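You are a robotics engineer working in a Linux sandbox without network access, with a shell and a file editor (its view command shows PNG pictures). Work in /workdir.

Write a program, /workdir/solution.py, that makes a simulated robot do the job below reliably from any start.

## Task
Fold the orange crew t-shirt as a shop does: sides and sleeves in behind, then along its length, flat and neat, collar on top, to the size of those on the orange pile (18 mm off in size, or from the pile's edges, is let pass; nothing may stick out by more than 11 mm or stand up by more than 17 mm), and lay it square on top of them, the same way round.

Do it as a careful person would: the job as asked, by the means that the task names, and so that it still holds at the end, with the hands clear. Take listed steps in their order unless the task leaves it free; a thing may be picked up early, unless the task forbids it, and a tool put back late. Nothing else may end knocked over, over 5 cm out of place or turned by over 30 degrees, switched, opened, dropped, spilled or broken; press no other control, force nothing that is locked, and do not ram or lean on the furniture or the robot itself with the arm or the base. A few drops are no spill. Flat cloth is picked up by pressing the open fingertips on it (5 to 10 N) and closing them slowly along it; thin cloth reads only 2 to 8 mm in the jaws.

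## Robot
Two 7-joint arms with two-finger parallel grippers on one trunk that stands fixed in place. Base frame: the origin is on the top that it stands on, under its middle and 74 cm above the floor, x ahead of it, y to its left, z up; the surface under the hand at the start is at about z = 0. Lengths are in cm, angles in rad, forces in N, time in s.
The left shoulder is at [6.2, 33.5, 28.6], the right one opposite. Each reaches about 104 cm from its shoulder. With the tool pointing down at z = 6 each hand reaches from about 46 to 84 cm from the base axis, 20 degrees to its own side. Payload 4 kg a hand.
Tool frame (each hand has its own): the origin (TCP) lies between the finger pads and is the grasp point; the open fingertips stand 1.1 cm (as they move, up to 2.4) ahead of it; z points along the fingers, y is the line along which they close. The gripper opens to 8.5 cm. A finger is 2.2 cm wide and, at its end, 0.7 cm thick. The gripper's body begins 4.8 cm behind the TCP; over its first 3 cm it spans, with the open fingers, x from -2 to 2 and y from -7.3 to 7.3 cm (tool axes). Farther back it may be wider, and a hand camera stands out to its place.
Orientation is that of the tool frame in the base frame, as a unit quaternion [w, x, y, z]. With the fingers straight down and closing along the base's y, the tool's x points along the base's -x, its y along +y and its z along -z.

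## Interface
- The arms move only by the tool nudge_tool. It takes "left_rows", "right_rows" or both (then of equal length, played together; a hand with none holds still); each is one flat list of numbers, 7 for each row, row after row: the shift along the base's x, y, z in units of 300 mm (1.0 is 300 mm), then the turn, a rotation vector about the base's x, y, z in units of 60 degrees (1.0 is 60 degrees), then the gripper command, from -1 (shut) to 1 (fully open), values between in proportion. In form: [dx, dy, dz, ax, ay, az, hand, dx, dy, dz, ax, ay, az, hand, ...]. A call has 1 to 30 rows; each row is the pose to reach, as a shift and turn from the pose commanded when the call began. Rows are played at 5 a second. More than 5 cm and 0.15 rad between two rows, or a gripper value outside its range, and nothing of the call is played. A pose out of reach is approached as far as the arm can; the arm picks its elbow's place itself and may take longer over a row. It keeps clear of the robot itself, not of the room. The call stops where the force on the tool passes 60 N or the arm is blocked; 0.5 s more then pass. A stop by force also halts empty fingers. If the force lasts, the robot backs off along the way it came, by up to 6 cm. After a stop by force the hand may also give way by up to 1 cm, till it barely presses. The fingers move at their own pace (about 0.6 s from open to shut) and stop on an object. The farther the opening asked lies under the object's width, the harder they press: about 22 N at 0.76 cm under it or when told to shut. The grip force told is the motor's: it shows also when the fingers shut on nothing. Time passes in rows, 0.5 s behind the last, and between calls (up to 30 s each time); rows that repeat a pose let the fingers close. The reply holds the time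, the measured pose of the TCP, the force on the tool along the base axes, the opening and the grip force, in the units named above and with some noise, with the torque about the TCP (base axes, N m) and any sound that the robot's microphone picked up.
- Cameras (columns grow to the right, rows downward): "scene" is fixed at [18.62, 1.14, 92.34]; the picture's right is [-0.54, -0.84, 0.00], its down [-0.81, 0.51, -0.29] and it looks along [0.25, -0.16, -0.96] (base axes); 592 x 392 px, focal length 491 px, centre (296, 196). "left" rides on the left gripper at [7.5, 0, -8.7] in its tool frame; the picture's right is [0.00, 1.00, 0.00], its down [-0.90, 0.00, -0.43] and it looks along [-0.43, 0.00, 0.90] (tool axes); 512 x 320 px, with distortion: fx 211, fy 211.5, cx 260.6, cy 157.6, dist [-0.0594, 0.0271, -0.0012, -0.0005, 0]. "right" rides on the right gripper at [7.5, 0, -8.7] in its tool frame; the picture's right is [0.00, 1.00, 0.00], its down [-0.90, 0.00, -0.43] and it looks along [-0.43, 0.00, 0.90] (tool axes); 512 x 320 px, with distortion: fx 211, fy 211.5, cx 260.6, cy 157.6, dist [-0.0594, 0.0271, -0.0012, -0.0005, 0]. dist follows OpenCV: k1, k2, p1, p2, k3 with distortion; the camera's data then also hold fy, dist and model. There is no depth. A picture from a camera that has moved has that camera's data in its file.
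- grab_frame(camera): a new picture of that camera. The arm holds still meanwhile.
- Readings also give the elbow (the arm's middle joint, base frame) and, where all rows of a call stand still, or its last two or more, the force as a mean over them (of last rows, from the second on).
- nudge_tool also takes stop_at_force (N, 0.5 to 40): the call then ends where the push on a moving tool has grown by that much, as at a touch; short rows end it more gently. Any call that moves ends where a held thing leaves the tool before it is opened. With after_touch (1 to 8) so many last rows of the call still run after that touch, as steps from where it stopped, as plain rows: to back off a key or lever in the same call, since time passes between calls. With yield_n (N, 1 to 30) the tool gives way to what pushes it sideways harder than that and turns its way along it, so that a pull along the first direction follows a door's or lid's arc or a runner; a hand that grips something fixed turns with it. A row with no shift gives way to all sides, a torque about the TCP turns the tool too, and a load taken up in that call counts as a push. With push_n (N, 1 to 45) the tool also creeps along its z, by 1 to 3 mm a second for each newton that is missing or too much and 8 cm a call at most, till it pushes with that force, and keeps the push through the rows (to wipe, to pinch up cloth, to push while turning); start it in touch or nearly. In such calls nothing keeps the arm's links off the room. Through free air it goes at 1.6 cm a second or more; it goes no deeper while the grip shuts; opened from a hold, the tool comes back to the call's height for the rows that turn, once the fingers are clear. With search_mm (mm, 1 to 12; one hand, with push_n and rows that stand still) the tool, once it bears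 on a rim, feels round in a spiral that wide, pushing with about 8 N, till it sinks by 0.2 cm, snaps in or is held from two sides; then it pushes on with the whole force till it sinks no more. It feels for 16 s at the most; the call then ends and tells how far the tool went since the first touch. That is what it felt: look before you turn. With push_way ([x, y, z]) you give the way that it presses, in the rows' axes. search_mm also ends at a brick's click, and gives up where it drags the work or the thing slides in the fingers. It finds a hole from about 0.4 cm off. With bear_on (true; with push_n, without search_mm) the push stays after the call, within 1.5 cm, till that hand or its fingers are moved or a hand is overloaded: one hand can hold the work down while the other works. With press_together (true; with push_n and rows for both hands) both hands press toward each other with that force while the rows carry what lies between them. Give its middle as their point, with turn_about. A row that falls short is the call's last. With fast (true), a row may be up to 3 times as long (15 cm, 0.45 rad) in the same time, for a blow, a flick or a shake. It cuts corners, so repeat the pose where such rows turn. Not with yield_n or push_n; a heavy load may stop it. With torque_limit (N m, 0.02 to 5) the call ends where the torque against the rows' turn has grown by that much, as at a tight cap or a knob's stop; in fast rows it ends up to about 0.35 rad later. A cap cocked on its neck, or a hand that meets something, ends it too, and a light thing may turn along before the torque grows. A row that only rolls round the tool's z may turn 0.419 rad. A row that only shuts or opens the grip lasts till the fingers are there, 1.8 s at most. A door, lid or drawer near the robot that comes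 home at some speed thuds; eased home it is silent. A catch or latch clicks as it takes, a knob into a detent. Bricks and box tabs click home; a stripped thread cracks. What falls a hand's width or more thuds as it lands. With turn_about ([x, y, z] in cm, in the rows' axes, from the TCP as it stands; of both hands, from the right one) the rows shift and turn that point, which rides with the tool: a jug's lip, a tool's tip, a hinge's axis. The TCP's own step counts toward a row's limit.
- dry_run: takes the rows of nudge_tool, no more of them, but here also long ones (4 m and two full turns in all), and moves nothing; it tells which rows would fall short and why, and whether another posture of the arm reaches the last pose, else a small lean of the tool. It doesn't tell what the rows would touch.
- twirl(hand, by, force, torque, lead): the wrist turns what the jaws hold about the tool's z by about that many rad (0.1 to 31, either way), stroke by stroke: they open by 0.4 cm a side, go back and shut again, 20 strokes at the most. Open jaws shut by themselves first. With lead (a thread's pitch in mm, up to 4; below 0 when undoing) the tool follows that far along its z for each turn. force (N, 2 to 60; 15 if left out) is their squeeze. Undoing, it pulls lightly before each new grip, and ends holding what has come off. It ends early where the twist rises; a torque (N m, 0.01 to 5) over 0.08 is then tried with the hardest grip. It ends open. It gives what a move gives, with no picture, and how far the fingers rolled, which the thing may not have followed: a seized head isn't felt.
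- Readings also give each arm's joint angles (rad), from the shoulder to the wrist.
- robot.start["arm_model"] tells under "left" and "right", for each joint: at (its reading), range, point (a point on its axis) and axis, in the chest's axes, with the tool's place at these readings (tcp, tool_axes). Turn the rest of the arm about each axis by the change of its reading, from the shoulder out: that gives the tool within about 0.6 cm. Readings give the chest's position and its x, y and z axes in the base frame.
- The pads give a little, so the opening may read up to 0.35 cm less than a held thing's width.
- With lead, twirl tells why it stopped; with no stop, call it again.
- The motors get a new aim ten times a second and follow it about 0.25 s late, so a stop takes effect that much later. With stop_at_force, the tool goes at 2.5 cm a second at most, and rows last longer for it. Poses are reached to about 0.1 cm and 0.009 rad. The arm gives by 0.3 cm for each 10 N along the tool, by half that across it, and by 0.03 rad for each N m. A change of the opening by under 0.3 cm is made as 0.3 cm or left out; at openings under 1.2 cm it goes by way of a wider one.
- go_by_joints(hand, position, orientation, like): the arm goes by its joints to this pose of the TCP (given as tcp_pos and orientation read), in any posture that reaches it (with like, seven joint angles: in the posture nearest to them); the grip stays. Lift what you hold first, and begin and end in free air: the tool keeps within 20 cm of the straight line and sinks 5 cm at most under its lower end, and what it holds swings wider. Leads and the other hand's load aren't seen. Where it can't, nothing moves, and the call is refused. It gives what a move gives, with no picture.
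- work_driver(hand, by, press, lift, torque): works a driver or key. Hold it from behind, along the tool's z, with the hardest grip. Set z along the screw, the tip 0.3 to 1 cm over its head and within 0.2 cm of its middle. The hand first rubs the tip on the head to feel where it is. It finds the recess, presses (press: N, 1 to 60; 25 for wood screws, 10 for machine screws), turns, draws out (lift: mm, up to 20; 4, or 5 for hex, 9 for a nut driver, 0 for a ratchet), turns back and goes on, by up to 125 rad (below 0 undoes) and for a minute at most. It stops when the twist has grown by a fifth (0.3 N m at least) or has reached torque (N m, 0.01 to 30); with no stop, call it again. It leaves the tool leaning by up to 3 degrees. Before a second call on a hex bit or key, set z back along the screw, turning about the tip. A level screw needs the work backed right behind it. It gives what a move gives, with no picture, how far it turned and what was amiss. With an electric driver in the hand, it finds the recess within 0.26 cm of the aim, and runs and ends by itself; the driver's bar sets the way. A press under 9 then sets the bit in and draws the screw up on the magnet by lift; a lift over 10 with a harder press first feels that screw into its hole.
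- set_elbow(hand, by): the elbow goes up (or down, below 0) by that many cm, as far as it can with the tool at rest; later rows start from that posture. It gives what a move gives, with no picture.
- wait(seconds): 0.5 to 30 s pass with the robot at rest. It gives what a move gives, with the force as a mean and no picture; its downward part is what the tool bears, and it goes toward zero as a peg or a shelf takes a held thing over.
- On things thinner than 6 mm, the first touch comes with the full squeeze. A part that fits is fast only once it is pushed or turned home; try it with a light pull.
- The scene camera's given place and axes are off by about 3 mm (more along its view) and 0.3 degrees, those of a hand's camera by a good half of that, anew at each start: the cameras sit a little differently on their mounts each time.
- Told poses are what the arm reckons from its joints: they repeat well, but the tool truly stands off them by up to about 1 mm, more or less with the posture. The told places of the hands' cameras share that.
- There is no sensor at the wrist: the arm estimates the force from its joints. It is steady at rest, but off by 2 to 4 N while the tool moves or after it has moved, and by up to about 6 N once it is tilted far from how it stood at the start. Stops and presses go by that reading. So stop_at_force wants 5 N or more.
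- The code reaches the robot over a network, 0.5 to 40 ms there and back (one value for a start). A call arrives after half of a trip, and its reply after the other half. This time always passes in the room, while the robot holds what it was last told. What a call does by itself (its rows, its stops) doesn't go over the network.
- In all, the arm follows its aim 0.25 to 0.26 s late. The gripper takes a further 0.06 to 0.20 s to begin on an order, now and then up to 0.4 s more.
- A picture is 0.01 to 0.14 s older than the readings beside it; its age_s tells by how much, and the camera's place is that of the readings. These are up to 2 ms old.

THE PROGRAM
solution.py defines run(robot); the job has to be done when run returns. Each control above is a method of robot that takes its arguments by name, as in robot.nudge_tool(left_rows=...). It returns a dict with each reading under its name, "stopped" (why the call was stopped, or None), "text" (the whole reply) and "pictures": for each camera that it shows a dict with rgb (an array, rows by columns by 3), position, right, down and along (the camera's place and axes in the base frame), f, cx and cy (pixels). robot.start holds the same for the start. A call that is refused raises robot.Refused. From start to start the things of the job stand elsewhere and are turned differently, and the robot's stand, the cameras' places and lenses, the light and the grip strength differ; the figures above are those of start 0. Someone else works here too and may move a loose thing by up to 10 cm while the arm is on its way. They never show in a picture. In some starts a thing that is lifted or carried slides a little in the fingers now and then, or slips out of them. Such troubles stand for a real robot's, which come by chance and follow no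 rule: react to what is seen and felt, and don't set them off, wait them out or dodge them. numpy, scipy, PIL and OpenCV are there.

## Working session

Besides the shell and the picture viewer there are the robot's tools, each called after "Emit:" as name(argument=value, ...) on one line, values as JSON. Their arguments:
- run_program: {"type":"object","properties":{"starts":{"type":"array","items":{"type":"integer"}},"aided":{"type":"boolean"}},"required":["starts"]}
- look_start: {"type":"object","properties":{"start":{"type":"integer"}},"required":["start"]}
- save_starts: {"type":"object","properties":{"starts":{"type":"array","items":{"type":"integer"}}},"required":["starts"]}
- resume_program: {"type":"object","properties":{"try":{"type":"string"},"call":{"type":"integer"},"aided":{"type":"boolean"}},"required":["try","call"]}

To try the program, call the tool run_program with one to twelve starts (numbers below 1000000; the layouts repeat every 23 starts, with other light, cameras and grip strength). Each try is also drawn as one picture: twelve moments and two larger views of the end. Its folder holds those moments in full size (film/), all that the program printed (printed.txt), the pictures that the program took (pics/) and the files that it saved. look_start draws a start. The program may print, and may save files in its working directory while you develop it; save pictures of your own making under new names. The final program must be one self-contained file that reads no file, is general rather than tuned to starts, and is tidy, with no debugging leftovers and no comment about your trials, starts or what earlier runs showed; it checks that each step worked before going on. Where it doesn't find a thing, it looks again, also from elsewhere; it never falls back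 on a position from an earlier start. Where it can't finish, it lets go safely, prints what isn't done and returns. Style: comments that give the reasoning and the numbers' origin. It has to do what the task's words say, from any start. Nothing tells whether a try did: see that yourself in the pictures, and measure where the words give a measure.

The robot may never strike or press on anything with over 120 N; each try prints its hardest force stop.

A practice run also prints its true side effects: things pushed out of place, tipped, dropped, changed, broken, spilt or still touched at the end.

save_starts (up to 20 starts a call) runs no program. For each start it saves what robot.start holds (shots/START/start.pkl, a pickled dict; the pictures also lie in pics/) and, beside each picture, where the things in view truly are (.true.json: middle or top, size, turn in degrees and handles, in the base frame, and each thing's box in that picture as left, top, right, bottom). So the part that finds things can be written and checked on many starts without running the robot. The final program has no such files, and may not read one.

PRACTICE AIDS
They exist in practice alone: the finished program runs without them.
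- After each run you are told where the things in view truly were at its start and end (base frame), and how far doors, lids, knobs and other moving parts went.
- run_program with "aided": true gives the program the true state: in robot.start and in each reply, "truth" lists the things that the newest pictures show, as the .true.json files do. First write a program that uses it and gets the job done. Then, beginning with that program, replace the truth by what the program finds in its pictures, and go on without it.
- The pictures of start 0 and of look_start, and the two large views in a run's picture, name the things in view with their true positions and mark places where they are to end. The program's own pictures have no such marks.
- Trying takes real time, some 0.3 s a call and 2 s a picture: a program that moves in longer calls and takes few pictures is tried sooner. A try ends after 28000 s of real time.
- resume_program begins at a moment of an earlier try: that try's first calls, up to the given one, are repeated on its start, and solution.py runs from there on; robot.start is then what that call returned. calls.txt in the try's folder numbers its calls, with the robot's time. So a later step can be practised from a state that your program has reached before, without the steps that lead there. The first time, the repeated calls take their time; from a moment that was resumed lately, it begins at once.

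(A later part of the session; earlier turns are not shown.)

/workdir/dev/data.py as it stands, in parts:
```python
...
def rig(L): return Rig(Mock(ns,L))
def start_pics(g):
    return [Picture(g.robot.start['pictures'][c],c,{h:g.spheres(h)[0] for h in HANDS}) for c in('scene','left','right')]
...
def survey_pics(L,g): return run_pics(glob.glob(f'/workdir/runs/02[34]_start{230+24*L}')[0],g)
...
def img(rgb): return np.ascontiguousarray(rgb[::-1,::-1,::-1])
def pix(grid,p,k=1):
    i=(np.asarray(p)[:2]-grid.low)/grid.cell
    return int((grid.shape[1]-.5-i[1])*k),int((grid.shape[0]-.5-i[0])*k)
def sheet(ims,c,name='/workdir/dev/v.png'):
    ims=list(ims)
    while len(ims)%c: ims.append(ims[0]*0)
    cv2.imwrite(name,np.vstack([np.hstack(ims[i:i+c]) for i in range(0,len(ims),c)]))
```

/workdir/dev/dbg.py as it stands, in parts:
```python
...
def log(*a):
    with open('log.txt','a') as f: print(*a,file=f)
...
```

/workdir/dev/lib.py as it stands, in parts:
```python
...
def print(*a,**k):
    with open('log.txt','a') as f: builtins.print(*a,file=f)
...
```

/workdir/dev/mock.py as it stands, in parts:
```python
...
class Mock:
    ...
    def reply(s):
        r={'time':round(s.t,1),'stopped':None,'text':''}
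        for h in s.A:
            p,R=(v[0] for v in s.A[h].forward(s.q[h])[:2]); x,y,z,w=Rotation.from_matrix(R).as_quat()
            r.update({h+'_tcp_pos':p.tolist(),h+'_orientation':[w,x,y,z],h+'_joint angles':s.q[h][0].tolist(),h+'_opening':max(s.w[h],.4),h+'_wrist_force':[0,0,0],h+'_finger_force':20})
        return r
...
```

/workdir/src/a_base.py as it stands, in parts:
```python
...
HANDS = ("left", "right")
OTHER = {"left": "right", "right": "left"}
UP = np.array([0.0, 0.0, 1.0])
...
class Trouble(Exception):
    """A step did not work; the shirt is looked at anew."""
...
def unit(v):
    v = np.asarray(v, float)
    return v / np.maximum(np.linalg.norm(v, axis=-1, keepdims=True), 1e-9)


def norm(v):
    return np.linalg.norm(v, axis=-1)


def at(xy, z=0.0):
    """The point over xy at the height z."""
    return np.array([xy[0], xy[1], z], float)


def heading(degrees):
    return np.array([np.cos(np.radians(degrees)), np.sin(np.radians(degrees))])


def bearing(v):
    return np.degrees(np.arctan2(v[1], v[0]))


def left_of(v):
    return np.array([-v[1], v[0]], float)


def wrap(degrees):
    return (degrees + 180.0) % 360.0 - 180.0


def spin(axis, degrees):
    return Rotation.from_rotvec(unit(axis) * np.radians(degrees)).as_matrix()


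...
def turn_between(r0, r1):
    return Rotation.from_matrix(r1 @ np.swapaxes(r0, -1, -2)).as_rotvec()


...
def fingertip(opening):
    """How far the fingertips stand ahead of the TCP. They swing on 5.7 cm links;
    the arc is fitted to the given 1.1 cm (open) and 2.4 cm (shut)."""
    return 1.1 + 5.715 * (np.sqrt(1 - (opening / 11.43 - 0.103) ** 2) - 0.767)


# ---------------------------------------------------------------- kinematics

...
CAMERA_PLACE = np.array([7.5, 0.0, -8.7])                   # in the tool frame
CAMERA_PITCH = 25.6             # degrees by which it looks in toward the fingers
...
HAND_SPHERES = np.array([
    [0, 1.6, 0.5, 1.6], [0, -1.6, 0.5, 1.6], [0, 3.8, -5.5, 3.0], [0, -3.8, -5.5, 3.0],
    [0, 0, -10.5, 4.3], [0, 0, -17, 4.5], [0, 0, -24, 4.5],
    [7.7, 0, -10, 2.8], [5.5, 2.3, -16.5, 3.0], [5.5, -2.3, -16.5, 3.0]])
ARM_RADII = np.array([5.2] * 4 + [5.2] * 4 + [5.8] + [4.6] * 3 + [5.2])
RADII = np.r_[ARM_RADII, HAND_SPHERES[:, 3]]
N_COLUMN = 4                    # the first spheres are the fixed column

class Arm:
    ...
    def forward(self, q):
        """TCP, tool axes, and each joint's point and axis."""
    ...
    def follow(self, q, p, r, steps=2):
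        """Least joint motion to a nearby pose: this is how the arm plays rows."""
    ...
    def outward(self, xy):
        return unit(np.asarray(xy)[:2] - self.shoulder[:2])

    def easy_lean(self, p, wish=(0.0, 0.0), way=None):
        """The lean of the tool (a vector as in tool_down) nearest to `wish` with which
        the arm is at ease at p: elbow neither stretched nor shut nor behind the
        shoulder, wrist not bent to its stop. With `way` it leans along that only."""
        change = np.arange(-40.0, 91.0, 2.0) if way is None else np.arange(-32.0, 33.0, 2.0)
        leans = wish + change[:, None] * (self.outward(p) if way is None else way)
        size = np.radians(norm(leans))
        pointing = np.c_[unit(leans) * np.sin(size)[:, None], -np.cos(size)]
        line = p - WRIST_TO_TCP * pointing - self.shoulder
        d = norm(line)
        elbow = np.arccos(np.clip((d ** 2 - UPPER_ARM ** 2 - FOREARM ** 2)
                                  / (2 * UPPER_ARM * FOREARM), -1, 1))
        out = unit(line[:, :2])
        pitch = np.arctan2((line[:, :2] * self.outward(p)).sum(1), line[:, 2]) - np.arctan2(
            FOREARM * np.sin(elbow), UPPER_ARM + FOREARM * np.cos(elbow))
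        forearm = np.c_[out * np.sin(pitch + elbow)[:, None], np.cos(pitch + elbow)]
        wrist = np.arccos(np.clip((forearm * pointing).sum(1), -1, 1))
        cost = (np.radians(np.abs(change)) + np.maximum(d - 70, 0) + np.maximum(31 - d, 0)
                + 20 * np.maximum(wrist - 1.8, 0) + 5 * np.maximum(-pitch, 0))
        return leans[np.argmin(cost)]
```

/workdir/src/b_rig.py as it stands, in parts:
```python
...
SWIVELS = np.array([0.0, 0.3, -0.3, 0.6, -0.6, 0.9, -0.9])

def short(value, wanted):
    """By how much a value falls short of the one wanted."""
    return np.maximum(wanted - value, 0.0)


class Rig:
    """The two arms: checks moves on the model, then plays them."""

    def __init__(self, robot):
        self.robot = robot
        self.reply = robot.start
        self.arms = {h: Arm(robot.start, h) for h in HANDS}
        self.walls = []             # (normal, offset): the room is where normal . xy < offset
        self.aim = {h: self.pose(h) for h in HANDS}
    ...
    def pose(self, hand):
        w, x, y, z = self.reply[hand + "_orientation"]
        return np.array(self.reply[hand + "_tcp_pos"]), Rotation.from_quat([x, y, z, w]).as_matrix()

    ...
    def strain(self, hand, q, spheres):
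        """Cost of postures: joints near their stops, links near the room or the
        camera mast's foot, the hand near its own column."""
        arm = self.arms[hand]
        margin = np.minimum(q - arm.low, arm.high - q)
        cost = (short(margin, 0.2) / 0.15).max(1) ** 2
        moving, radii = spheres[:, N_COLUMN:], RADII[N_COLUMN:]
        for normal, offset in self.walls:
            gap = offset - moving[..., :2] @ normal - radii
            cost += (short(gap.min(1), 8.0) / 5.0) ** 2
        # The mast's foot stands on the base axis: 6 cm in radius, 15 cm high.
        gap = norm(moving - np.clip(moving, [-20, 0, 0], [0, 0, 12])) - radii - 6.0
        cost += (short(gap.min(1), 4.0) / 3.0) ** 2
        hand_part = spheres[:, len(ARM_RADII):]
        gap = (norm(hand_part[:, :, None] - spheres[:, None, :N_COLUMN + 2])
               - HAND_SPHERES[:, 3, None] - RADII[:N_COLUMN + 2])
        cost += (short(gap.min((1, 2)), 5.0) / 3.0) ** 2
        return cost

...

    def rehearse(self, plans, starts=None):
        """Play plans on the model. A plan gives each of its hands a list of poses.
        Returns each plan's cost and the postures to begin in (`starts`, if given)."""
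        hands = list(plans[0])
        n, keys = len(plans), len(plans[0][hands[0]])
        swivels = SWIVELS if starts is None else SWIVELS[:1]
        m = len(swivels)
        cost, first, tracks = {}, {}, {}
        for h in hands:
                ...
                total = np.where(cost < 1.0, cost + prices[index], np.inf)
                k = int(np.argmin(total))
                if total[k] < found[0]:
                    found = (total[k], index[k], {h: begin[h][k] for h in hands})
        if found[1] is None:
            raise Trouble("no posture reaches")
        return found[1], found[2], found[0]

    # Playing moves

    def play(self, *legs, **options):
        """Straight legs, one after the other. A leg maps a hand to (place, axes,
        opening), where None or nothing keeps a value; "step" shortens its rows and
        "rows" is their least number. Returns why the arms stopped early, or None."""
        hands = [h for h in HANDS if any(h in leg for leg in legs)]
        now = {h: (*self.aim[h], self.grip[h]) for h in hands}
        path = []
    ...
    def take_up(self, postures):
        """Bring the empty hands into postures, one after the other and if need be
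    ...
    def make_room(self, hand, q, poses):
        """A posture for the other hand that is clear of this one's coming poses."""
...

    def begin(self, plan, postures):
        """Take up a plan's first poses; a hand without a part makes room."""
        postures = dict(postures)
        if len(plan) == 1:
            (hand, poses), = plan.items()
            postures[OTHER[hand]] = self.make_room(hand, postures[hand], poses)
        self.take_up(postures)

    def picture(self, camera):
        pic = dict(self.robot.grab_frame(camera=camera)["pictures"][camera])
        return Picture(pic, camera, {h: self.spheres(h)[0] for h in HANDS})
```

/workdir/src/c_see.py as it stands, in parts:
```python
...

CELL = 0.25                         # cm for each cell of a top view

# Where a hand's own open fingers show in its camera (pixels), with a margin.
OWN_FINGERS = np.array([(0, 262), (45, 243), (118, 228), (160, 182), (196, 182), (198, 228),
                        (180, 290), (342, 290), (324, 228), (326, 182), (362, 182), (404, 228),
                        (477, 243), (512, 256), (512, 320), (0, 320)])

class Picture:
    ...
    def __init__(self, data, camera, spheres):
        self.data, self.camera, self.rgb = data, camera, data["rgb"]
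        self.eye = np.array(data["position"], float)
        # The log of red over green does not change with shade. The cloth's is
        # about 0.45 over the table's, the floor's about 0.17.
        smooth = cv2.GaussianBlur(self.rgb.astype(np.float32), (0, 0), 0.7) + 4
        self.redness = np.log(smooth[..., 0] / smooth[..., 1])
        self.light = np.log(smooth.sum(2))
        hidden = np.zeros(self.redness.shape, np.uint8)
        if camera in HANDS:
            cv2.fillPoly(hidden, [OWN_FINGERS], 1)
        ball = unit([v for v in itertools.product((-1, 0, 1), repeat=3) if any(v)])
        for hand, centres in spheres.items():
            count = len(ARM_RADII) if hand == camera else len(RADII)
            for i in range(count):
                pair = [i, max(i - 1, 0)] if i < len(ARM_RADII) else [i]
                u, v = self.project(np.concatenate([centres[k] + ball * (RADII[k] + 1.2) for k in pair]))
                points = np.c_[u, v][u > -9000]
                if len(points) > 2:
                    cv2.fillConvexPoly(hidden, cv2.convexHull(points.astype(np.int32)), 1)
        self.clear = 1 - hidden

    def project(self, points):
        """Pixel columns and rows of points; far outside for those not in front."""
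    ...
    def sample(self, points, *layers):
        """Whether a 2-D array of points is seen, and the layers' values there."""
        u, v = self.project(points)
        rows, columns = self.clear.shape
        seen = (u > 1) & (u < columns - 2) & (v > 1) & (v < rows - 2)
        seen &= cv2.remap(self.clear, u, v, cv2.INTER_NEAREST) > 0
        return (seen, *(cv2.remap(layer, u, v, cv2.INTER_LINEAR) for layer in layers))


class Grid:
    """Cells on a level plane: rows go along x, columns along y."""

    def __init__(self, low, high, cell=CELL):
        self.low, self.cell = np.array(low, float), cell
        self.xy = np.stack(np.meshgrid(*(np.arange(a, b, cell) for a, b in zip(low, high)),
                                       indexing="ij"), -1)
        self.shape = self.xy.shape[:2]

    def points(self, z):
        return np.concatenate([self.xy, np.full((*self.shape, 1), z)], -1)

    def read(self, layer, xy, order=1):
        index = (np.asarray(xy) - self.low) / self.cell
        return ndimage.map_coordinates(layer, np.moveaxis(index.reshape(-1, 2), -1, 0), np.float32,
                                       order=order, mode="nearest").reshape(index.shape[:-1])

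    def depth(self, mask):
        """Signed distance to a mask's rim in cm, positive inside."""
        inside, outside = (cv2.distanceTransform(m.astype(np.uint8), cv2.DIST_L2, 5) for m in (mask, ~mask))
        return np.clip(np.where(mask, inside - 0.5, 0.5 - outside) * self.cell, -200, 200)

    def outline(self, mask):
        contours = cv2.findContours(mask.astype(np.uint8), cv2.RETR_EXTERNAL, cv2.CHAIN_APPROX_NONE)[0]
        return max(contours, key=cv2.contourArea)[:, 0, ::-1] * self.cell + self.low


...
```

View /workdir/dev/v.png

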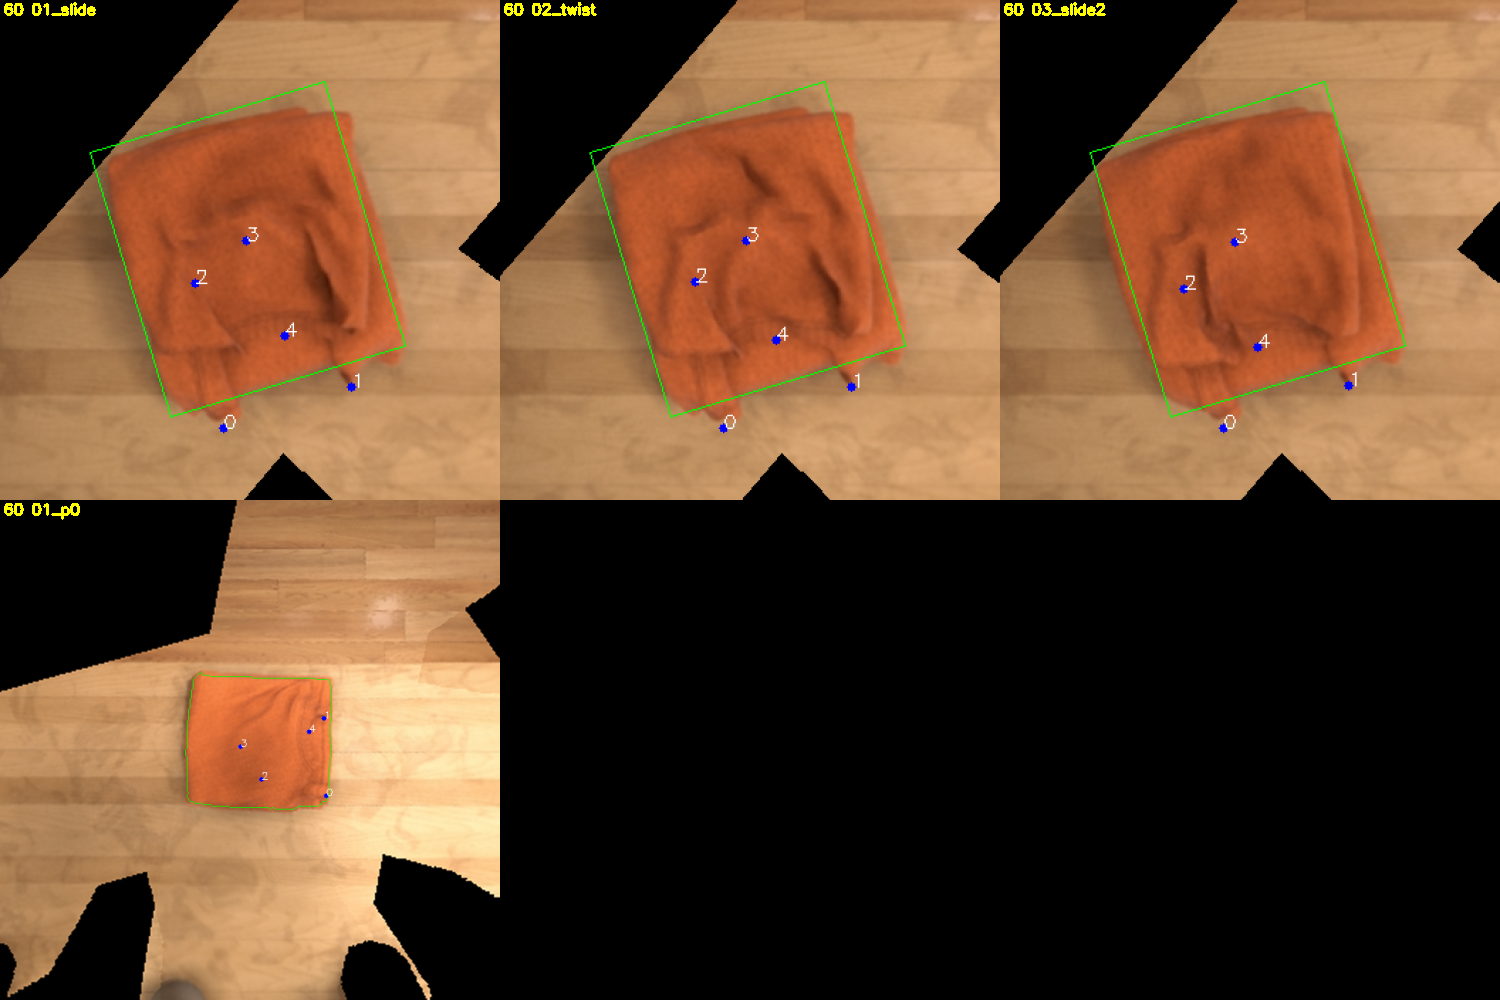

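```bash
cd /workdir && mkdir -p old && cp -r src old/src_v1 && python3 - <<'E'
s=open('src/a_base.py').read()
a=s.index('    def easy_lean'); b=s.index('        leans = wish')
s=s[:a]+'''    def easy_lean(self, p, wish=(0.0, 0.0), way=None, limit=90.0):
        """The lean of the tool (a vector as in tool_down) nearest to `wish` with which
        the arm is at ease at p: elbow neither stretched nor shut nor behind the
        shoulder, wrist not bent to its stop. It departs from `wish` by `limit`
        degrees at most, along `way` (else toward or away from the shoulder)."""
        change = np.arange(-limit, limit + 1, 2.0)
'''+s[b:]
s=s.replace('''def spin(axis''','''def short(value, wanted):
    """By how much a value falls short of the one wanted."""
    return np.maximum(wanted - value, 0.0)


def turned(v, degrees):
    c, s = heading(degrees)
    return np.asarray(v, float) @ np.array([[c, s], [-s, c]])


def spin(axis''')
s=s.replace("np.maximum(d - 70, 0) + np.maximum(31 - d, 0)\n                + 20 * np.maximum(wrist - 1.8, 0) + 5 * np.maximum(-pitch, 0))","short(70, d) + short(d, 31)\n                + 20 * short(1.8, wrist) + 5 * short(pitch, 0))")
s=s.replace('''    return np.array([np.cos(np.radians(degrees)), np.sin(np.radians(degrees))])''','''    return np.stack([np.cos(np.radians(degrees)), np.sin(np.radians(degrees))], -1)''')
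s=s.replace('''    return np.degrees(np.arctan2(v[1], v[0]))''','''    return np.degrees(np.arctan2(v[..., 1], v[..., 0]))''')
s=s.replace('''    return np.array([-v[1], v[0]], float)''','''    return np.stack([-v[..., 1], v[..., 0]], -1)''')
s=s.replace('''def norm(v):
    return np.linalg.norm(v, axis=-1)
''','''def norm(v):
    return np.linalg.norm(v, axis=-1)


def dot(a, b):
    return (a * b).sum(-1)
''')
s=s.replace('''# ---------------------------------------------------------------- kinematics''','''def tips_at(point, r, opening):
    """The TCP that sets the fingertips (2.2 cm wide) down on a point."""
    return point - r[:, 2] * fingertip(opening) + UP * 1.1 * abs(r[2, 0])


# ---------------------------------------------------------------- kinematics''')
open('src/a_base.py','w').write(s)

s=open('src/b_rig.py').read()
a=s.index('def short('); b=s.index('class Rig')
s=s[:a]+'''class Plan:
    """For each hand that takes part: its poses, the posture to begin in, and a note
    on which of its ways was picked."""

    def __init__(self, cost, poses, postures, notes):
        self.cost, self.poses, self.postures, self.notes = cost, poses, postures, notes

    def leg(self, k):
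        return {h: poses[k] for h, poses in self.poses.items()}


'''+s[b:]
a=s.index('    def rehearse'); b=s.index('    # Playing moves')
s=s[:a]+'''    def trial(self, hand, ways, start=None):
        """Play one hand's ways, each (price, poses, note), on the model, from every
        elbow place (or from the posture `start`). Returns the playable ones, best
        first, as (cost, way, first posture, spheres at each pose)."""
        arm, swivels = self.arms[hand], SWIVELS if start is None else SWIVELS[:1]
        p, r = (np.repeat([[pose[i] for pose in way[1]] for way in ways], len(swivels), 0) for i in (0, 1))
        swivel = np.tile(swivels, len(ways))
        first = q = arm.postures(p[:, 0], r[:, 0], swivel) if start is None else np.repeat(start, len(p), 0)
        worst, track = np.zeros(len(p)), []
        for k in range(p.shape[1]):
            j = max(k - 1, 0)
            shift, turn = p[:, k] - p[:, j], turn_between(r[:, j], r[:, k])
            # Steps of 15 cm or 0.5 rad are short enough for the linear model.
            parts = int(max(norm(shift).max() / 15, norm(turn).max() / 0.5)) + 1
            for f in np.arange(1, parts + 1) / parts:
                goal = p[:, j] + shift * f
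                q = arm.follow(q, goal, Rotation.from_rotvec(turn * f).as_matrix() @ r[:, j], 3)
                spheres = arm.spheres(q)
                missed = short(0.3, norm(arm.forward(q)[0] - goal)) * 3
                worst = np.maximum(worst, self.strain(hand, q, spheres) + missed)
                if worst.min() >= 1:
                    return []
            track.append(spheres)
        cost = worst + 0.1 * swivel ** 2 + np.repeat([way[0] for way in ways], len(swivels))
        track = np.stack(track, 1)
        return [(cost[i], ways[i // len(swivels)], first[i], track[i]) for i in np.argsort(cost) if worst[i] < 1]

    def rehearse(self, ways, breadth=14):
        """The best plan from ways for one hand or both, or None."""
        tried = {}
        for h in ways:
            tried[h] = self.trial(h, ways[h])[:breadth] if ways[h] else []
            if not tried[h]:
                return None
        best, least = None, np.inf
        for picks in itertools.product(*tried.values()):
            cost = sum(pick[0] for pick in picks)
            if cost < least and len(picks) == 2:
                near = self.crowding(picks[0][3], picks[1][3]).max()
                cost += near if near < 1 else np.inf
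            if cost < least:
                best, least = dict(zip(ways, picks)), cost
        if best is None:
            return None
        return Plan(least, {h: v[1][1] for h, v in best.items()}, {h: v[2] for h, v in best.items()},
                    {h: v[1][2] for h, v in best.items()})

    def choose(self, prices, build, tries=120):
        """Rehearse candidates, the cheapest first; build(i) gives one's ways. Returns
        the index and the plan of the best, its price included in the cost."""
        found, left = None, tries
        for i in np.argsort(prices, kind="stable")[:tries]:
            if left == 0 or not prices[i] < (found[1].cost - 0.05 if found else np.inf):
                break
            plan = self.rehearse(build(i))
            left -= 1
            if plan and (found is None or plan.cost + prices[i] < found[1].cost):
                plan.cost += prices[i]
                found, left = (i, plan), min(left, 20)
        if found is None:
            raise Trouble("the arms do not reach")
        return found

    def reach(self, hand, xy):
        """A rough price for working on the top at xy. With the tool upright an arm
        reaches from 27 to 73 cm from its shoulder; leaning adds some 13 each way."""
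        r = norm(xy - self.arms[hand].shoulder[:2])
        return (short(r, 30) / 13) ** 2 + (short(69, r) / 12) ** 2

    def reach_both(self, left, right):
        """The same for both hands at once; the arms must not cross."""
        return (self.reach("left", left) + self.reach("right", right)
                + (short(unit(left - right)[..., 1], 0.3) / 0.6) ** 2)

    def reach_pair(self, a, b):
        return np.minimum(self.reach_both(a, b), self.reach_both(b, a))

'''+s[b:]
s=s.replace('''        """Cost of postures: joints near their stops, links near the room or the
        camera mast's foot, the hand near its own column."""''','''        """Cost of postures: joints near their stops, links near the walls, the top or
        the camera mast's foot, the hand near its own column."""''')
s=s.replace('''        # The mast's foot stands''','''        gap = spheres[:, len(ARM_RADII) + 4:, 2] - HAND_SPHERES[4:, 3]      # all but the fingers
        cost += (short(gap.min(1), 4.5) / 2.5) ** 2
        # The mast's foot stands''')
a=s.index('    def begin'); b=s.index('    def picture')
s=s[:a]+'''    def begin(self, plan):
        """Take up a plan's first poses; a hand without a part makes room."""
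        postures = dict(plan.postures)
        if len(postures) == 1:
            (hand, poses), = plan.poses.items()
            postures[OTHER[hand]] = self.make_room(hand, postures[hand], poses)
        self.take_up(postures)

    def raise_elbows(self):
        """An elbow that is swung far out may be near a wall; straight up it is not."""
        for h, arm in self.arms.items():
            p, r = self.pose(h)
            top = arm.spheres(arm.postures(p[None], r[None], np.zeros(1)))[0, ELBOW, 2]
            if top - self.reply[h + "_elbow"][2] > 3:
                self.reply = self.robot.set_elbow(hand=h, by=float(top - self.reply[h + "_elbow"][2] - 1))

'''+s[b:]
open('src/b_rig.py','w').write(s)
s=open('src/a_base.py').read()
s=s.replace("N_COLUMN = 4                    # the first spheres are the fixed column","N_COLUMN, ELBOW = 4, 8          # the first spheres are the fixed column")
open('src/a_base.py','w').write(s)

s=open('src/c_see.py').read()
s=s.replace('''CELL = 0.25                         # cm for each cell of a top view
''','''CELL = 0.25                         # cm for each cell of a top view

# The log of red over green does not change with shade. Over the bare top's, the
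# cloth's is higher by 0.43 and the floor's by up to 0.18; the print's is lower.
CLOTH_RED = 0.43
''')
a=s.index("        # The log of red over green does not change with shade. The cloth's"); b=s.index('        hidden = np.zeros')
s=s[:a]+'''        logs = np.log(cv2.GaussianBlur(self.rgb.astype(np.float32), (0, 0), 0.7) + 4)
        self.redness = logs[..., 0] - logs[..., 1]
        self.yellowness = logs[..., 1] - logs[..., 2]
'''+s[b:]
s=s.replace('''        ball = unit(''','''        self.clear = 1 - hidden
        ball = unit(''')
s=s.replace('''                u, v = self.project(np.concatenate([centres[k] + ball * (RADII[k] + 1.2) for k in pair]))
                points = np.c_[u, v][u > -9000]
                if len(points) > 2:
                    cv2.fillConvexPoly(hidden, cv2.convexHull(points.astype(np.int32)), 1)
        self.clear = 1 - hidden
''','''                self.clear[self.covered(np.concatenate([centres[k] + ball * (RADII[k] + 1.2) for k in pair]))] = 0

    def covered(self, points):
        """The pixels that the hull of some points covers."""
        u, v = self.project(points)
        pixels, mask = np.c_[u, v][u > -9000], np.zeros(self.clear.shape, np.uint8)
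        if len(pixels) > 2:
            cv2.fillConvexPoly(mask, cv2.convexHull(np.round(pixels).astype(np.int32)), 1)
        return mask > 0
''')
s=s.replace('''        hidden = np.zeros(self.redness.shape, np.uint8)
        if camera in HANDS:
            cv2.fillPoly(hidden, [OWN_FINGERS], 1)
        self.clear = 1 - hidden
''','''        self.clear = np.ones(self.redness.shape, np.uint8)
        if camera in HANDS:
            cv2.fillPoly(self.clear, [OWN_FINGERS], 0)
''')
s=s.replace('''class Grid:''','''    def coarseness(self, points):
        """How many cm of a level plane go on one pixel at these points."""
        d = points - self.eye
        return np.abs(d @ np.array(self.data["along"])) ** 1.5 / np.sqrt(np.abs(d[..., 2])) / self.data["f"]


class Grid:''').replace('''for layer in layers))


    def coarseness''','''for layer in layers))

    def coarseness''')
a=s.index('    def outline')
s=s[:a]+'''    def disc(self, radius):
        n = 2 * int(round(radius / self.cell)) + 1
        return cv2.getStructuringElement(cv2.MORPH_ELLIPSE, (n, n))

    def morph(self, mask, operation, radius):
        return cv2.morphologyEx(mask.astype(np.uint8), operation, self.disc(radius)) > 0

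    def outline(self, mask):
        contours = cv2.findContours(mask.astype(np.uint8), cv2.RETR_EXTERNAL, cv2.CHAIN_APPROX_NONE)[0]
        return np.concatenate(contours)[:, 0, ::-1] * self.cell + self.low


class TopView:
    """Pictures laid together on a level plane: which cells are known, which show
    cloth, and how much print. `ignore` gives the corners of a thing to leave out."""

    def __init__(self, pictures, bench, centre, half, z, ignore=None, cell=CELL):
        self.pictures, self.z = pictures, z
        self.grid = grid = Grid(centre - half, centre + half, cell)
        points = grid.points(z)
        reds, coarse = [], []
        for pic in pictures:
            seen, red = pic.sample(points, pic.redness)
            if ignore is not None:
                seen &= pic.sample(points, pic.covered(ignore).astype(np.float32))[1] < 0.5
            reds.append(red - bench.wood_colour(pic)[0])
            # A slanting view is as bad as a coarse one: it shifts whatever stands up.
            slant = norm(points[..., :2] - pic.eye[:2]) / (pic.eye[2] - z)
            coarse.append(np.where(seen, pic.coarseness(points) + 0.25 * slant, np.inf))
        reds, coarse = np.array(reds), np.array(coarse)
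        best = coarse.min(0)
        self.known = np.isfinite(best)
        # Cloth is where all good views show it; that drops the sides of raised folds.
        self.red = np.where(self.known, np.where(coarse <= 1.25 * best, reds, np.inf).min(0), 0.0)
        self.on_top = bench.depth(grid.xy) > 0
        orange = grid.morph(self.red > CLOTH_RED * np.where(self.on_top, 0.5, 0.7), cv2.MORPH_OPEN, 0.5)
        # The print makes holes and notches in the orange, none over 2.5 cm wide.
        self.cloth = ndimage.binary_fill_holes(grid.morph(orange, cv2.MORPH_CLOSE, 1.3)) & self.known
        sharpest = np.take_along_axis(reds, coarse.argmin(0)[None], 0)[0]
        inner = grid.morph(self.cloth, cv2.MORPH_ERODE, 1.0)
        self.print = np.clip((0.7 - sharpest / CLOTH_RED) / 0.5, 0, 1) * inner


def view_ways(arm, target, height, long_way=None):
    """Ways (as in Rig.trial) for the hand's camera to have the target in the middle
    of the picture's clear upper part (15 degrees over its axis), from as nearly
    straight above as may be and with `long_way` across the picture."""
    out = arm.outward(target)
    ups = heading(bearing(out) + np.array([0, 30, -30, 60, -60]))
    if long_way is not None:
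        ups = heading(bearing(long_way) + np.array([90, -90, 70, -70, 110, -110]))
    ways = []
    for up, back, aside in itertools.product(ups, (0, 8, -8, 16, -16, 26, 38), (0, 10, -10, 20, -20)):
        eye = at(target - out * back + left_of(out) * aside, height)
        sight = unit(at(target) - eye)
        right = unit(np.cross(sight, at(up)))
        z = spin(right, CAMERA_PITCH - 15) @ sight
        r = np.column_stack([np.cross(right, z), right, z])
        skew = 0 if long_way is None else abs(up @ long_way)
        ways.append(((back ** 2 + aside ** 2) / 800 + 0.5 * skew, [(eye - r @ CAMERA_PLACE, r)], None))
    return ways
'''
open('src/c_see.py','w').write(s)
E
cat > src/d_bench.py <<'E'


# ----------------------------------------------------------------- the bench

class Slab:
    """A folded shirt: its middle, the direction from its collar to its fold, its
    length and width, and the height of its top."""

    def __init__(self, centre, along, size, top):
        self.centre, self.along, self.size, self.top = np.array(centre), np.array(along), np.array(size), top

    def local(self, xy):
        d = np.asarray(xy) - self.centre
        return np.stack([d @ self.along, d @ left_of(self.along)], -1)

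    def world(self, uv):
        uv = np.asarray(uv, float)
        return self.centre + uv[..., :1] * self.along + uv[..., 1:] * left_of(self.along)

    def distance(self, xy):
        """How far points lie outside the rectangle; negative inside."""
        d = np.abs(self.local(xy)) - self.size / 2
        return norm(np.maximum(d, 0)) + np.minimum(d.max(-1), 0)

    def corners(self, margin=0.0):
        return self.world(np.array([(1, 1), (1, -1), (-1, -1), (-1, 1)]) * (self.size / 2 + margin))

    def box(self, margin):
        return np.array([at(xy, z) for xy in self.corners(margin) for z in (0.0, self.top)])


class Bench:
    """What is known of the top that the robot stands on: its front edge, the walls
    round it, what stands on it, and the pile."""

    def __init__(self, rig):
        self.rig, self.pile = rig, None
        self.grid = Grid((-50, -100), (120, 130), 1.0)
        self.bare = np.zeros(self.grid.shape, bool)
        self.seen = np.zeros(self.grid.shape, bool)
        self.steps = []
        self.columns = np.array([arm.shoulder[:2] for arm in rig.arms.values()])
        self.start_spheres = np.concatenate([rig.spheres(h)[0] for h in HANDS])
        self.colours = {}

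    def depth(self, xy):
        """Distance in from the front edge."""
        return self.offset - xy @ self.normal

    def wood_colour(self, pic):
        """The bare top's redness and yellowness in a picture; where too little of it
        shows, those last seen by that camera."""
        seen, red, yellow = pic.sample(self.grid.points(0), pic.redness, pic.yellowness)
        seen &= (self.depth(self.grid.xy) > 2) & (self.depth(self.grid.xy) < 65)
        if pic.camera in self.colours:
            known = self.colours[pic.camera]
            seen &= (np.abs(red - known[0]) < 0.15) & (yellow > known[1] - 0.15)
        if seen.sum() > 150:
            self.colours[pic.camera] = np.median(red[seen]), np.median(yellow[seen])
        return self.colours.get(pic.camera, (0.22, 0.34))      # the usual figures for this wood

    def find_edge(self, pictures):
        """The front edge is the longest straight line with the redder floor beyond it."""
        grid = Grid((-20, -90), (110, 110), 0.5)
        for pic in pictures:
            seen, red = pic.sample(grid.points(0), pic.redness)
            plain = ndimage.binary_erosion(seen & (np.abs(red - np.median(red[seen])) < 0.3), iterations=4)
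            slope = np.stack([ndimage.gaussian_filter(red, 1.5, order=o) for o in ((1, 0), (0, 1))], -1) / grid.cell
            steep = plain & (norm(slope) > 0.02)
            self.steps.append(np.c_[grid.xy[steep], slope[steep]])
        steps = np.concatenate(self.steps)
        xy, slope, lines = steps[:, :2], steps[:, 2:], []
        for normal in heading(np.arange(-85, 85, 0.5)):
            votes = np.clip(slope @ normal, -0.08, 0.08) * (np.abs(unit(slope) @ normal) > 0.9)
            bins = np.arange(0, 90, 0.25) + (self.columns @ normal).max()
            tally = ndimage.gaussian_filter1d(np.histogram(xy @ normal, bins, weights=votes)[0], 2)
            lines.append((tally.max(), bins[tally.argmax()] + 0.125, normal))
        _, self.offset, self.normal = max(lines, key=lambda line: line[0])
        self.along = left_of(self.normal)

    def learn(self, pictures):
        """Add pictures to the map of the top."""
        grid = self.grid
        on_top = self.depth(grid.xy) > 0
        for pic in pictures:
            seen, red, yellow = pic.sample(grid.points(0), pic.redness, pic.yellowness)
            red, yellow = (layer - wood for layer, wood in zip((red, yellow), self.wood_colour(pic)))
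            # Walls and things are greyer or bluer than wood; cloth lies on wood.
            bare = seen & on_top & (((np.abs(red) < 0.1) & (yellow > -0.09)) | (red > 0.1))
            self.bare |= grid.morph(bare, cv2.MORPH_OPEN, 2)
            self.seen |= seen & on_top
        # A wall is taken to stand just behind the farthest bare top seen that way, or
        # behind the arms as they stood at first, and 13 cm or more from a shoulder.
        self.rig.walls = []
        taken = grid.morph(self.seen & ~grid.morph(self.bare, cv2.MORPH_CLOSE, 2), cv2.MORPH_OPEN, 2)
        for normal in (-self.normal, self.along, -self.along):
            offset = max(np.sort(grid.xy[self.bare] @ normal)[-40] - 1, (self.columns @ normal).max() + 13,
                         (self.start_spheres[:, :2] @ normal + np.tile(RADII, 2)).max() + 2)
            self.rig.walls.append((normal, offset))
            taken |= grid.xy @ normal > offset
        for foot in (*self.columns, (0.0, 0.0)):
            taken |= norm(grid.xy - foot) < 6.0
        self.clearance = grid.depth(~taken)

    def clear(self, xy):
        """Distance from whatever stands on the top, the pile apart."""
        return self.grid.read(self.clearance, xy)

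    def room(self, xy):
        """Distance from anything that is not bare top."""
        room = np.minimum(self.depth(xy), self.clear(xy))
        return room if self.pile is None else np.minimum(room, self.pile.distance(xy))

    def crowding(self, xy, margin):
        """A price for cloth that lies at xy with less room than `margin`. Lying on
        the pile or hanging over the edge is less bad than meeting a column."""
        price = 2 * short(self.clear(xy), margin) + short(self.depth(xy), margin)
        return (price + np.minimum(short(self.pile.distance(xy), margin), 5)) / 4


# A shirt of the pile as it shows from above, in its own axes: its size, and the
# print's bar and emblem as (from, to, half width).
SLAB_SIZE = np.array([23.6, 21.0])
SLAB_PRINT = ((7.0, 9.3, 6.0, 1.0), (-1.2, 6.1, 3.7, 0.45))


def print_pattern(uv):
    """How much print a folded shirt shows at points of its own."""
    return sum(share * np.clip(np.minimum(np.minimum(uv[..., 0] - a, b - uv[..., 0]),
                                          half - np.abs(uv[..., 1])) + 0.5, 0, 1)
               for a, b, half, share in SLAB_PRINT)


def find_slab(view, near=None, within=np.inf):
    """The place in a view that looks most like a folded shirt, and how much so
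    (1 at best): cloth within the rectangle, none round it, the print in its place."""
    grid, step = view.grid, int(round(1.0 / view.grid.cell))
    cloth, printed = (cv2.blur(layer.astype(np.float32), (step, step))[::step, ::step]
                      for layer in (view.known * (2.0 * view.cloth - 1), view.print))
    xy = grid.xy[::step, ::step]
    kernel = Grid((-20, -20), (21, 21), 1.0).xy
    allowed = np.ones(cloth.shape, bool) if near is None else norm(xy - near) < within
    best = (-np.inf, None)
    for along in heading(np.arange(0, 360, 6)):
        slab = Slab((0, 0), along, SLAB_SIZE, view.z)
        d, pattern = slab.distance(kernel), print_pattern(slab.local(kernel))
        inside, ring = d < -0.5, (d > 0.5) & (d < 3)
        shape = 0.3 * inside / inside.sum() - 0.2 * ring / ring.sum()
        pattern = (pattern - pattern[inside].mean()) * inside
        score = sum(cv2.filter2D(layer, -1, weights.astype(np.float32), borderType=cv2.BORDER_CONSTANT)
                    for layer, weights in ((cloth, shape), (printed, 0.5 * pattern / (pattern ** 2).sum())))
        k = np.unravel_index(np.where(allowed, score, -np.inf).argmax(), score.shape)
        if score[k] > best[0]:
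            best = (score[k], Slab(xy[k], along, SLAB_SIZE, view.z))
    return best[1], best[0]


def fit_slab(view, slab):
    """Fit the rectangle to the cloth's outline: its sides give the direction, and
    the outer tenth of the outline on each side gives that side's place."""
    rim = view.grid.outline(view.cloth)
    rim = rim[(np.abs(slab.distance(rim)) < 3.5) & (view.grid.read(view.grid.depth(view.known), rim) > 1)]
    slab = Slab(slab.centre, slab.along, slab.size, slab.top)
    for _ in range(3):
        uv = slab.local(rim)
        slopes, bounds = [], np.zeros((2, 2))
        for axis, sign in itertools.product((0, 1), (-1, 1)):
            side = uv[(sign * uv[:, axis] > slab.size[axis] / 2 - 3.5)
                      & (np.abs(uv[:, 1 - axis]) < slab.size[1 - axis] / 2 - 3)]
            if len(side) < 6 / view.grid.cell:
                bounds[axis, (sign + 1) // 2] = np.nan
                continue
            bounds[axis, (sign + 1) // 2] = sign * (np.percentile(sign * side[:, axis], 90) + view.grid.cell / 2)
            if (axis, sign) != (0, -1):             # the collar's end is not straight
                slopes.append(np.polyfit(side[:, 1 - axis], side[:, axis], 1)[0] * (1 if axis else -1))
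        for axis in (0, 1):                         # a hidden side is taken from its opposite
            low, high = bounds[axis]
            if np.isnan(low) or np.isnan(high):
                middle = np.nan_to_num(np.fmax(low + slab.size[axis] / 2, high - slab.size[axis] / 2))
                bounds[axis] = middle + slab.size[axis] * np.array([-0.5, 0.5])
        slab.centre, slab.size = slab.world(bounds.mean(1)), bounds[:, 1] - bounds[:, 0]
        slab.along = turned(slab.along, np.degrees(np.mean(slopes)) if slopes else 0.0)
    return slab


def print_height(pictures, slab):
    """The height at which two pictures from different places agree on the print."""
    uv = Grid((-3, -8), (11, 8)).xy
    heights, agreement = np.arange(1.0, 12.0, 0.2), []
    for z in heights:
        points = np.concatenate([slab.world(uv), np.full((*uv.shape[:2], 1), z)], -1)
        (seen_a, a), (seen_b, b) = (pic.sample(points, pic.redness) for pic in pictures)
        both = seen_a & seen_b
        agreement.append(np.corrcoef(a[both], b[both])[0, 1] if both.mean() > 0.5 else -1)
    return heights[np.argmax(agreement)], max(agreement)
E
cat > dev/t10.py <<'E'
from data import *
ims=[]
for L in range(23):
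    g=rig(L); sp=start_pics(g); P=survey_pics(L,g); b=Bench(g)
    b.find_edge(sp); b.learn(sp); w0=[round(o) for n,o in g.walls]
    b.find_edge(P[:6]); b.learn(P[:6]); w1=[round(o) for n,o in g.walls]
    v=TopView(sp+P[:6],b,np.array([40.,20]),np.array([55,90.]),3.,cell=.5); s,sc=find_slab(v)
    msg=f'{L} edge {bearing(b.normal):.1f} {b.offset:.1f} walls {w0} {w1} back {w1[0]+b.offset:.0f} slab {s.centre} {bearing(s.along):.0f} {sc:.2f}'
    if len(P)>7:
        t=P[7].data['truth']['pile']; z,a=print_height(P[6:8],s); v2=TopView(P[6:7],b,s.centre,22,z-1.2); s2,sc=find_slab(v2,s.centre,6); f=fit_slab(v2,s2)
        msg+=f' | z {z:.1f} {a:.2f} sc {sc:.2f} err {f.local(t["centre"][:2])} {wrap(bearing(f.along)-t["yaw"]+90):.1f} size {f.size}'
    print(msg)
    im=img(np.stack([np.clip(b.clearance*12,0,255)*(b.depth(b.grid.xy)>0),b.bare*120,b.seen*120],-1).astype('u1')); cv2.polylines(im,[np.array([pix(b.grid,p) for p in s.corners()])],True,(255,255,255))
    cv2.putText(im,str(L),(5,20),0,.6,(255,255,255),2); ims.append(im)
sheet(ims,6)
E
cd dev && python3 t10.py
```

```text
0 edge -1.0 59.2 walls [8, 61, 85] [22, 62, 98] back 81 slab [32. 28.] 24 0.93 | z 3.4 0.99 sc 0.97 err [-0.4 -0. ] -0.6 size [24.  21.8]
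1 edge 1.0 52.7 walls [13, 56, 73] [27, 56, 98] back 80 slab [32. 29.] -30 0.95
2 edge -44.5 38.5 walls [40, 117, 31] [41, 117, 55] back 80 slab [68. 53.] -54 0.94 | z 3.8 1.00 sc 0.95 err [0.  0.8] -10.1 size [23.9 24.1]
3 edge 0.5 48.2 walls [8, 55, 61] [31, 61, 98] back 79 slab [31. 30.] 0 0.33 | z 3.6 0.99 sc 0.97 err [-0.2 -0.2] -0.9 size [23.6 21.4]
4 edge -44.5 38.3 walls [42, 79, 73] [42, 80, 74] back 80 slab [47. 35.] -30 0.99 | z 3.6 0.99 sc 0.97 err [-0.   0.1] -0.7 size [23.8 21.6]
5 edge -44.0 38.6 walls [33, 116, 31] [41, 117, 55] back 80 slab [75. 51.] -36 0.91
6 edge -0.5 48.7 walls [14, 46, 96] [31, 46, 96] back 80 slab [29. 21.] 6 0.90
7 edge -44.5 38.6 walls [40, 105, 50] [42, 105, 55] back 81 slab [71. 49.] -42 0.70 | z 3.6 0.99 sc 0.95 err [-0.1 -0.3] -1.2 size [23.8 21.4]
8 edge 0.0 38.6 walls [41, 92, 46] [41, 121, 96] back 80 slab [15. 86.] 6 0.99
9 edge -45.5 33.4 walls [37, 95, 33] [47, 96, 52] back 80 slab [52. 41.] -72 0.94 | z 3.2 0.95 sc 0.99 err [ 0.2 -0.3] -1.6 size [23.9 21.7]
10 edge -44.5 43.8 walls [35, 105, 65] [36, 106, 80] back 80 slab [70. 47.] -12 0.98
11 edge -45.0 33.7 walls [46, 104, 32] [47, 104, 55] back 81 slab [53. 46.] -30 0.99 | z 3.6 0.99 sc 0.98 err [-0.1 -0.4] -1.1 size [23.6 21.5]
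12 edge -45.5 43.3 walls [37, 111, 32] [37, 111, 44] back 80 slab [72. 53.] -54 0.49
13 edge -45.5 33.1 walls [46, 113, 31] [48, 113, 53] back 81 slab [60. 54.] -54 1.03 | z 3.6 0.99 sc 0.97 err [ 0.1 -0.1] -1.6 size [23.7 21.5]
14 edge -1.0 58.4 walls [17, 101, 46] [22, 102, 96] back 80 slab [36. 68.] 18 1.00 | z 3.0 0.98 sc 0.98 err [-0.1 -0.2] -1.2 size [24.1 21.8]
15 edge -44.5 38.3 walls [38, 99, 33] [42, 100, 53] back 80 slab [54. 37.] -66 0.94 | z 3.6 0.99 sc 0.99 err [0.  0.1] -1.1 size [23.5 21.3]
16 edge -45.0 33.5 walls [42, 114, 33] [46, 115, 53] back 79 slab [68. 54.] -36 0.90 | z 3.6 0.99 sc 0.97 err [-0.2 -0.1] -1.4 size [23.7 21.4]
17 edge -45.0 33.5 walls [38, 115, 32] [47, 115, 56] back 80 slab [72. 58.] -36 0.42
18 edge -1.0 53.9 walls [21, 46, 90] [26, 47, 98] back 80 slab [25. 14.] 0 0.96
19 edge -1.0 53.9 walls [22, 66, 62] [26, 66, 98] back 80 slab [35. 39.] -24 0.97 | z 3.2 0.99 sc 0.99 err [-0.4 -0.1] -0.7 size [24.  21.7]
20 edge -45.0 38.4 walls [41, 110, 31] [41, 110, 56] back 79 slab [67. 41.] -18 0.94 | z 3.8 0.99 sc 0.92 err [0.  0.7] 0.1 size [23.7 22.8]
21 edge -45.0 38.4 walls [41, 80, 97] [41, 82, 97] back 79 slab [43. 28.] -72 1.04 | z 3.6 0.99 sc 0.96 err [-0.  -0.3] -1.3 size [23.7 21.4]
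22 edge -44.5 38.5 walls [42, 111, 31] [41, 110, 54] back 80 slab [68. 51.] -30 1.04 | z 3.6 1.00 sc 0.93 err [-0.1 -0.2] -1.6 size [23.5 21.3]
```

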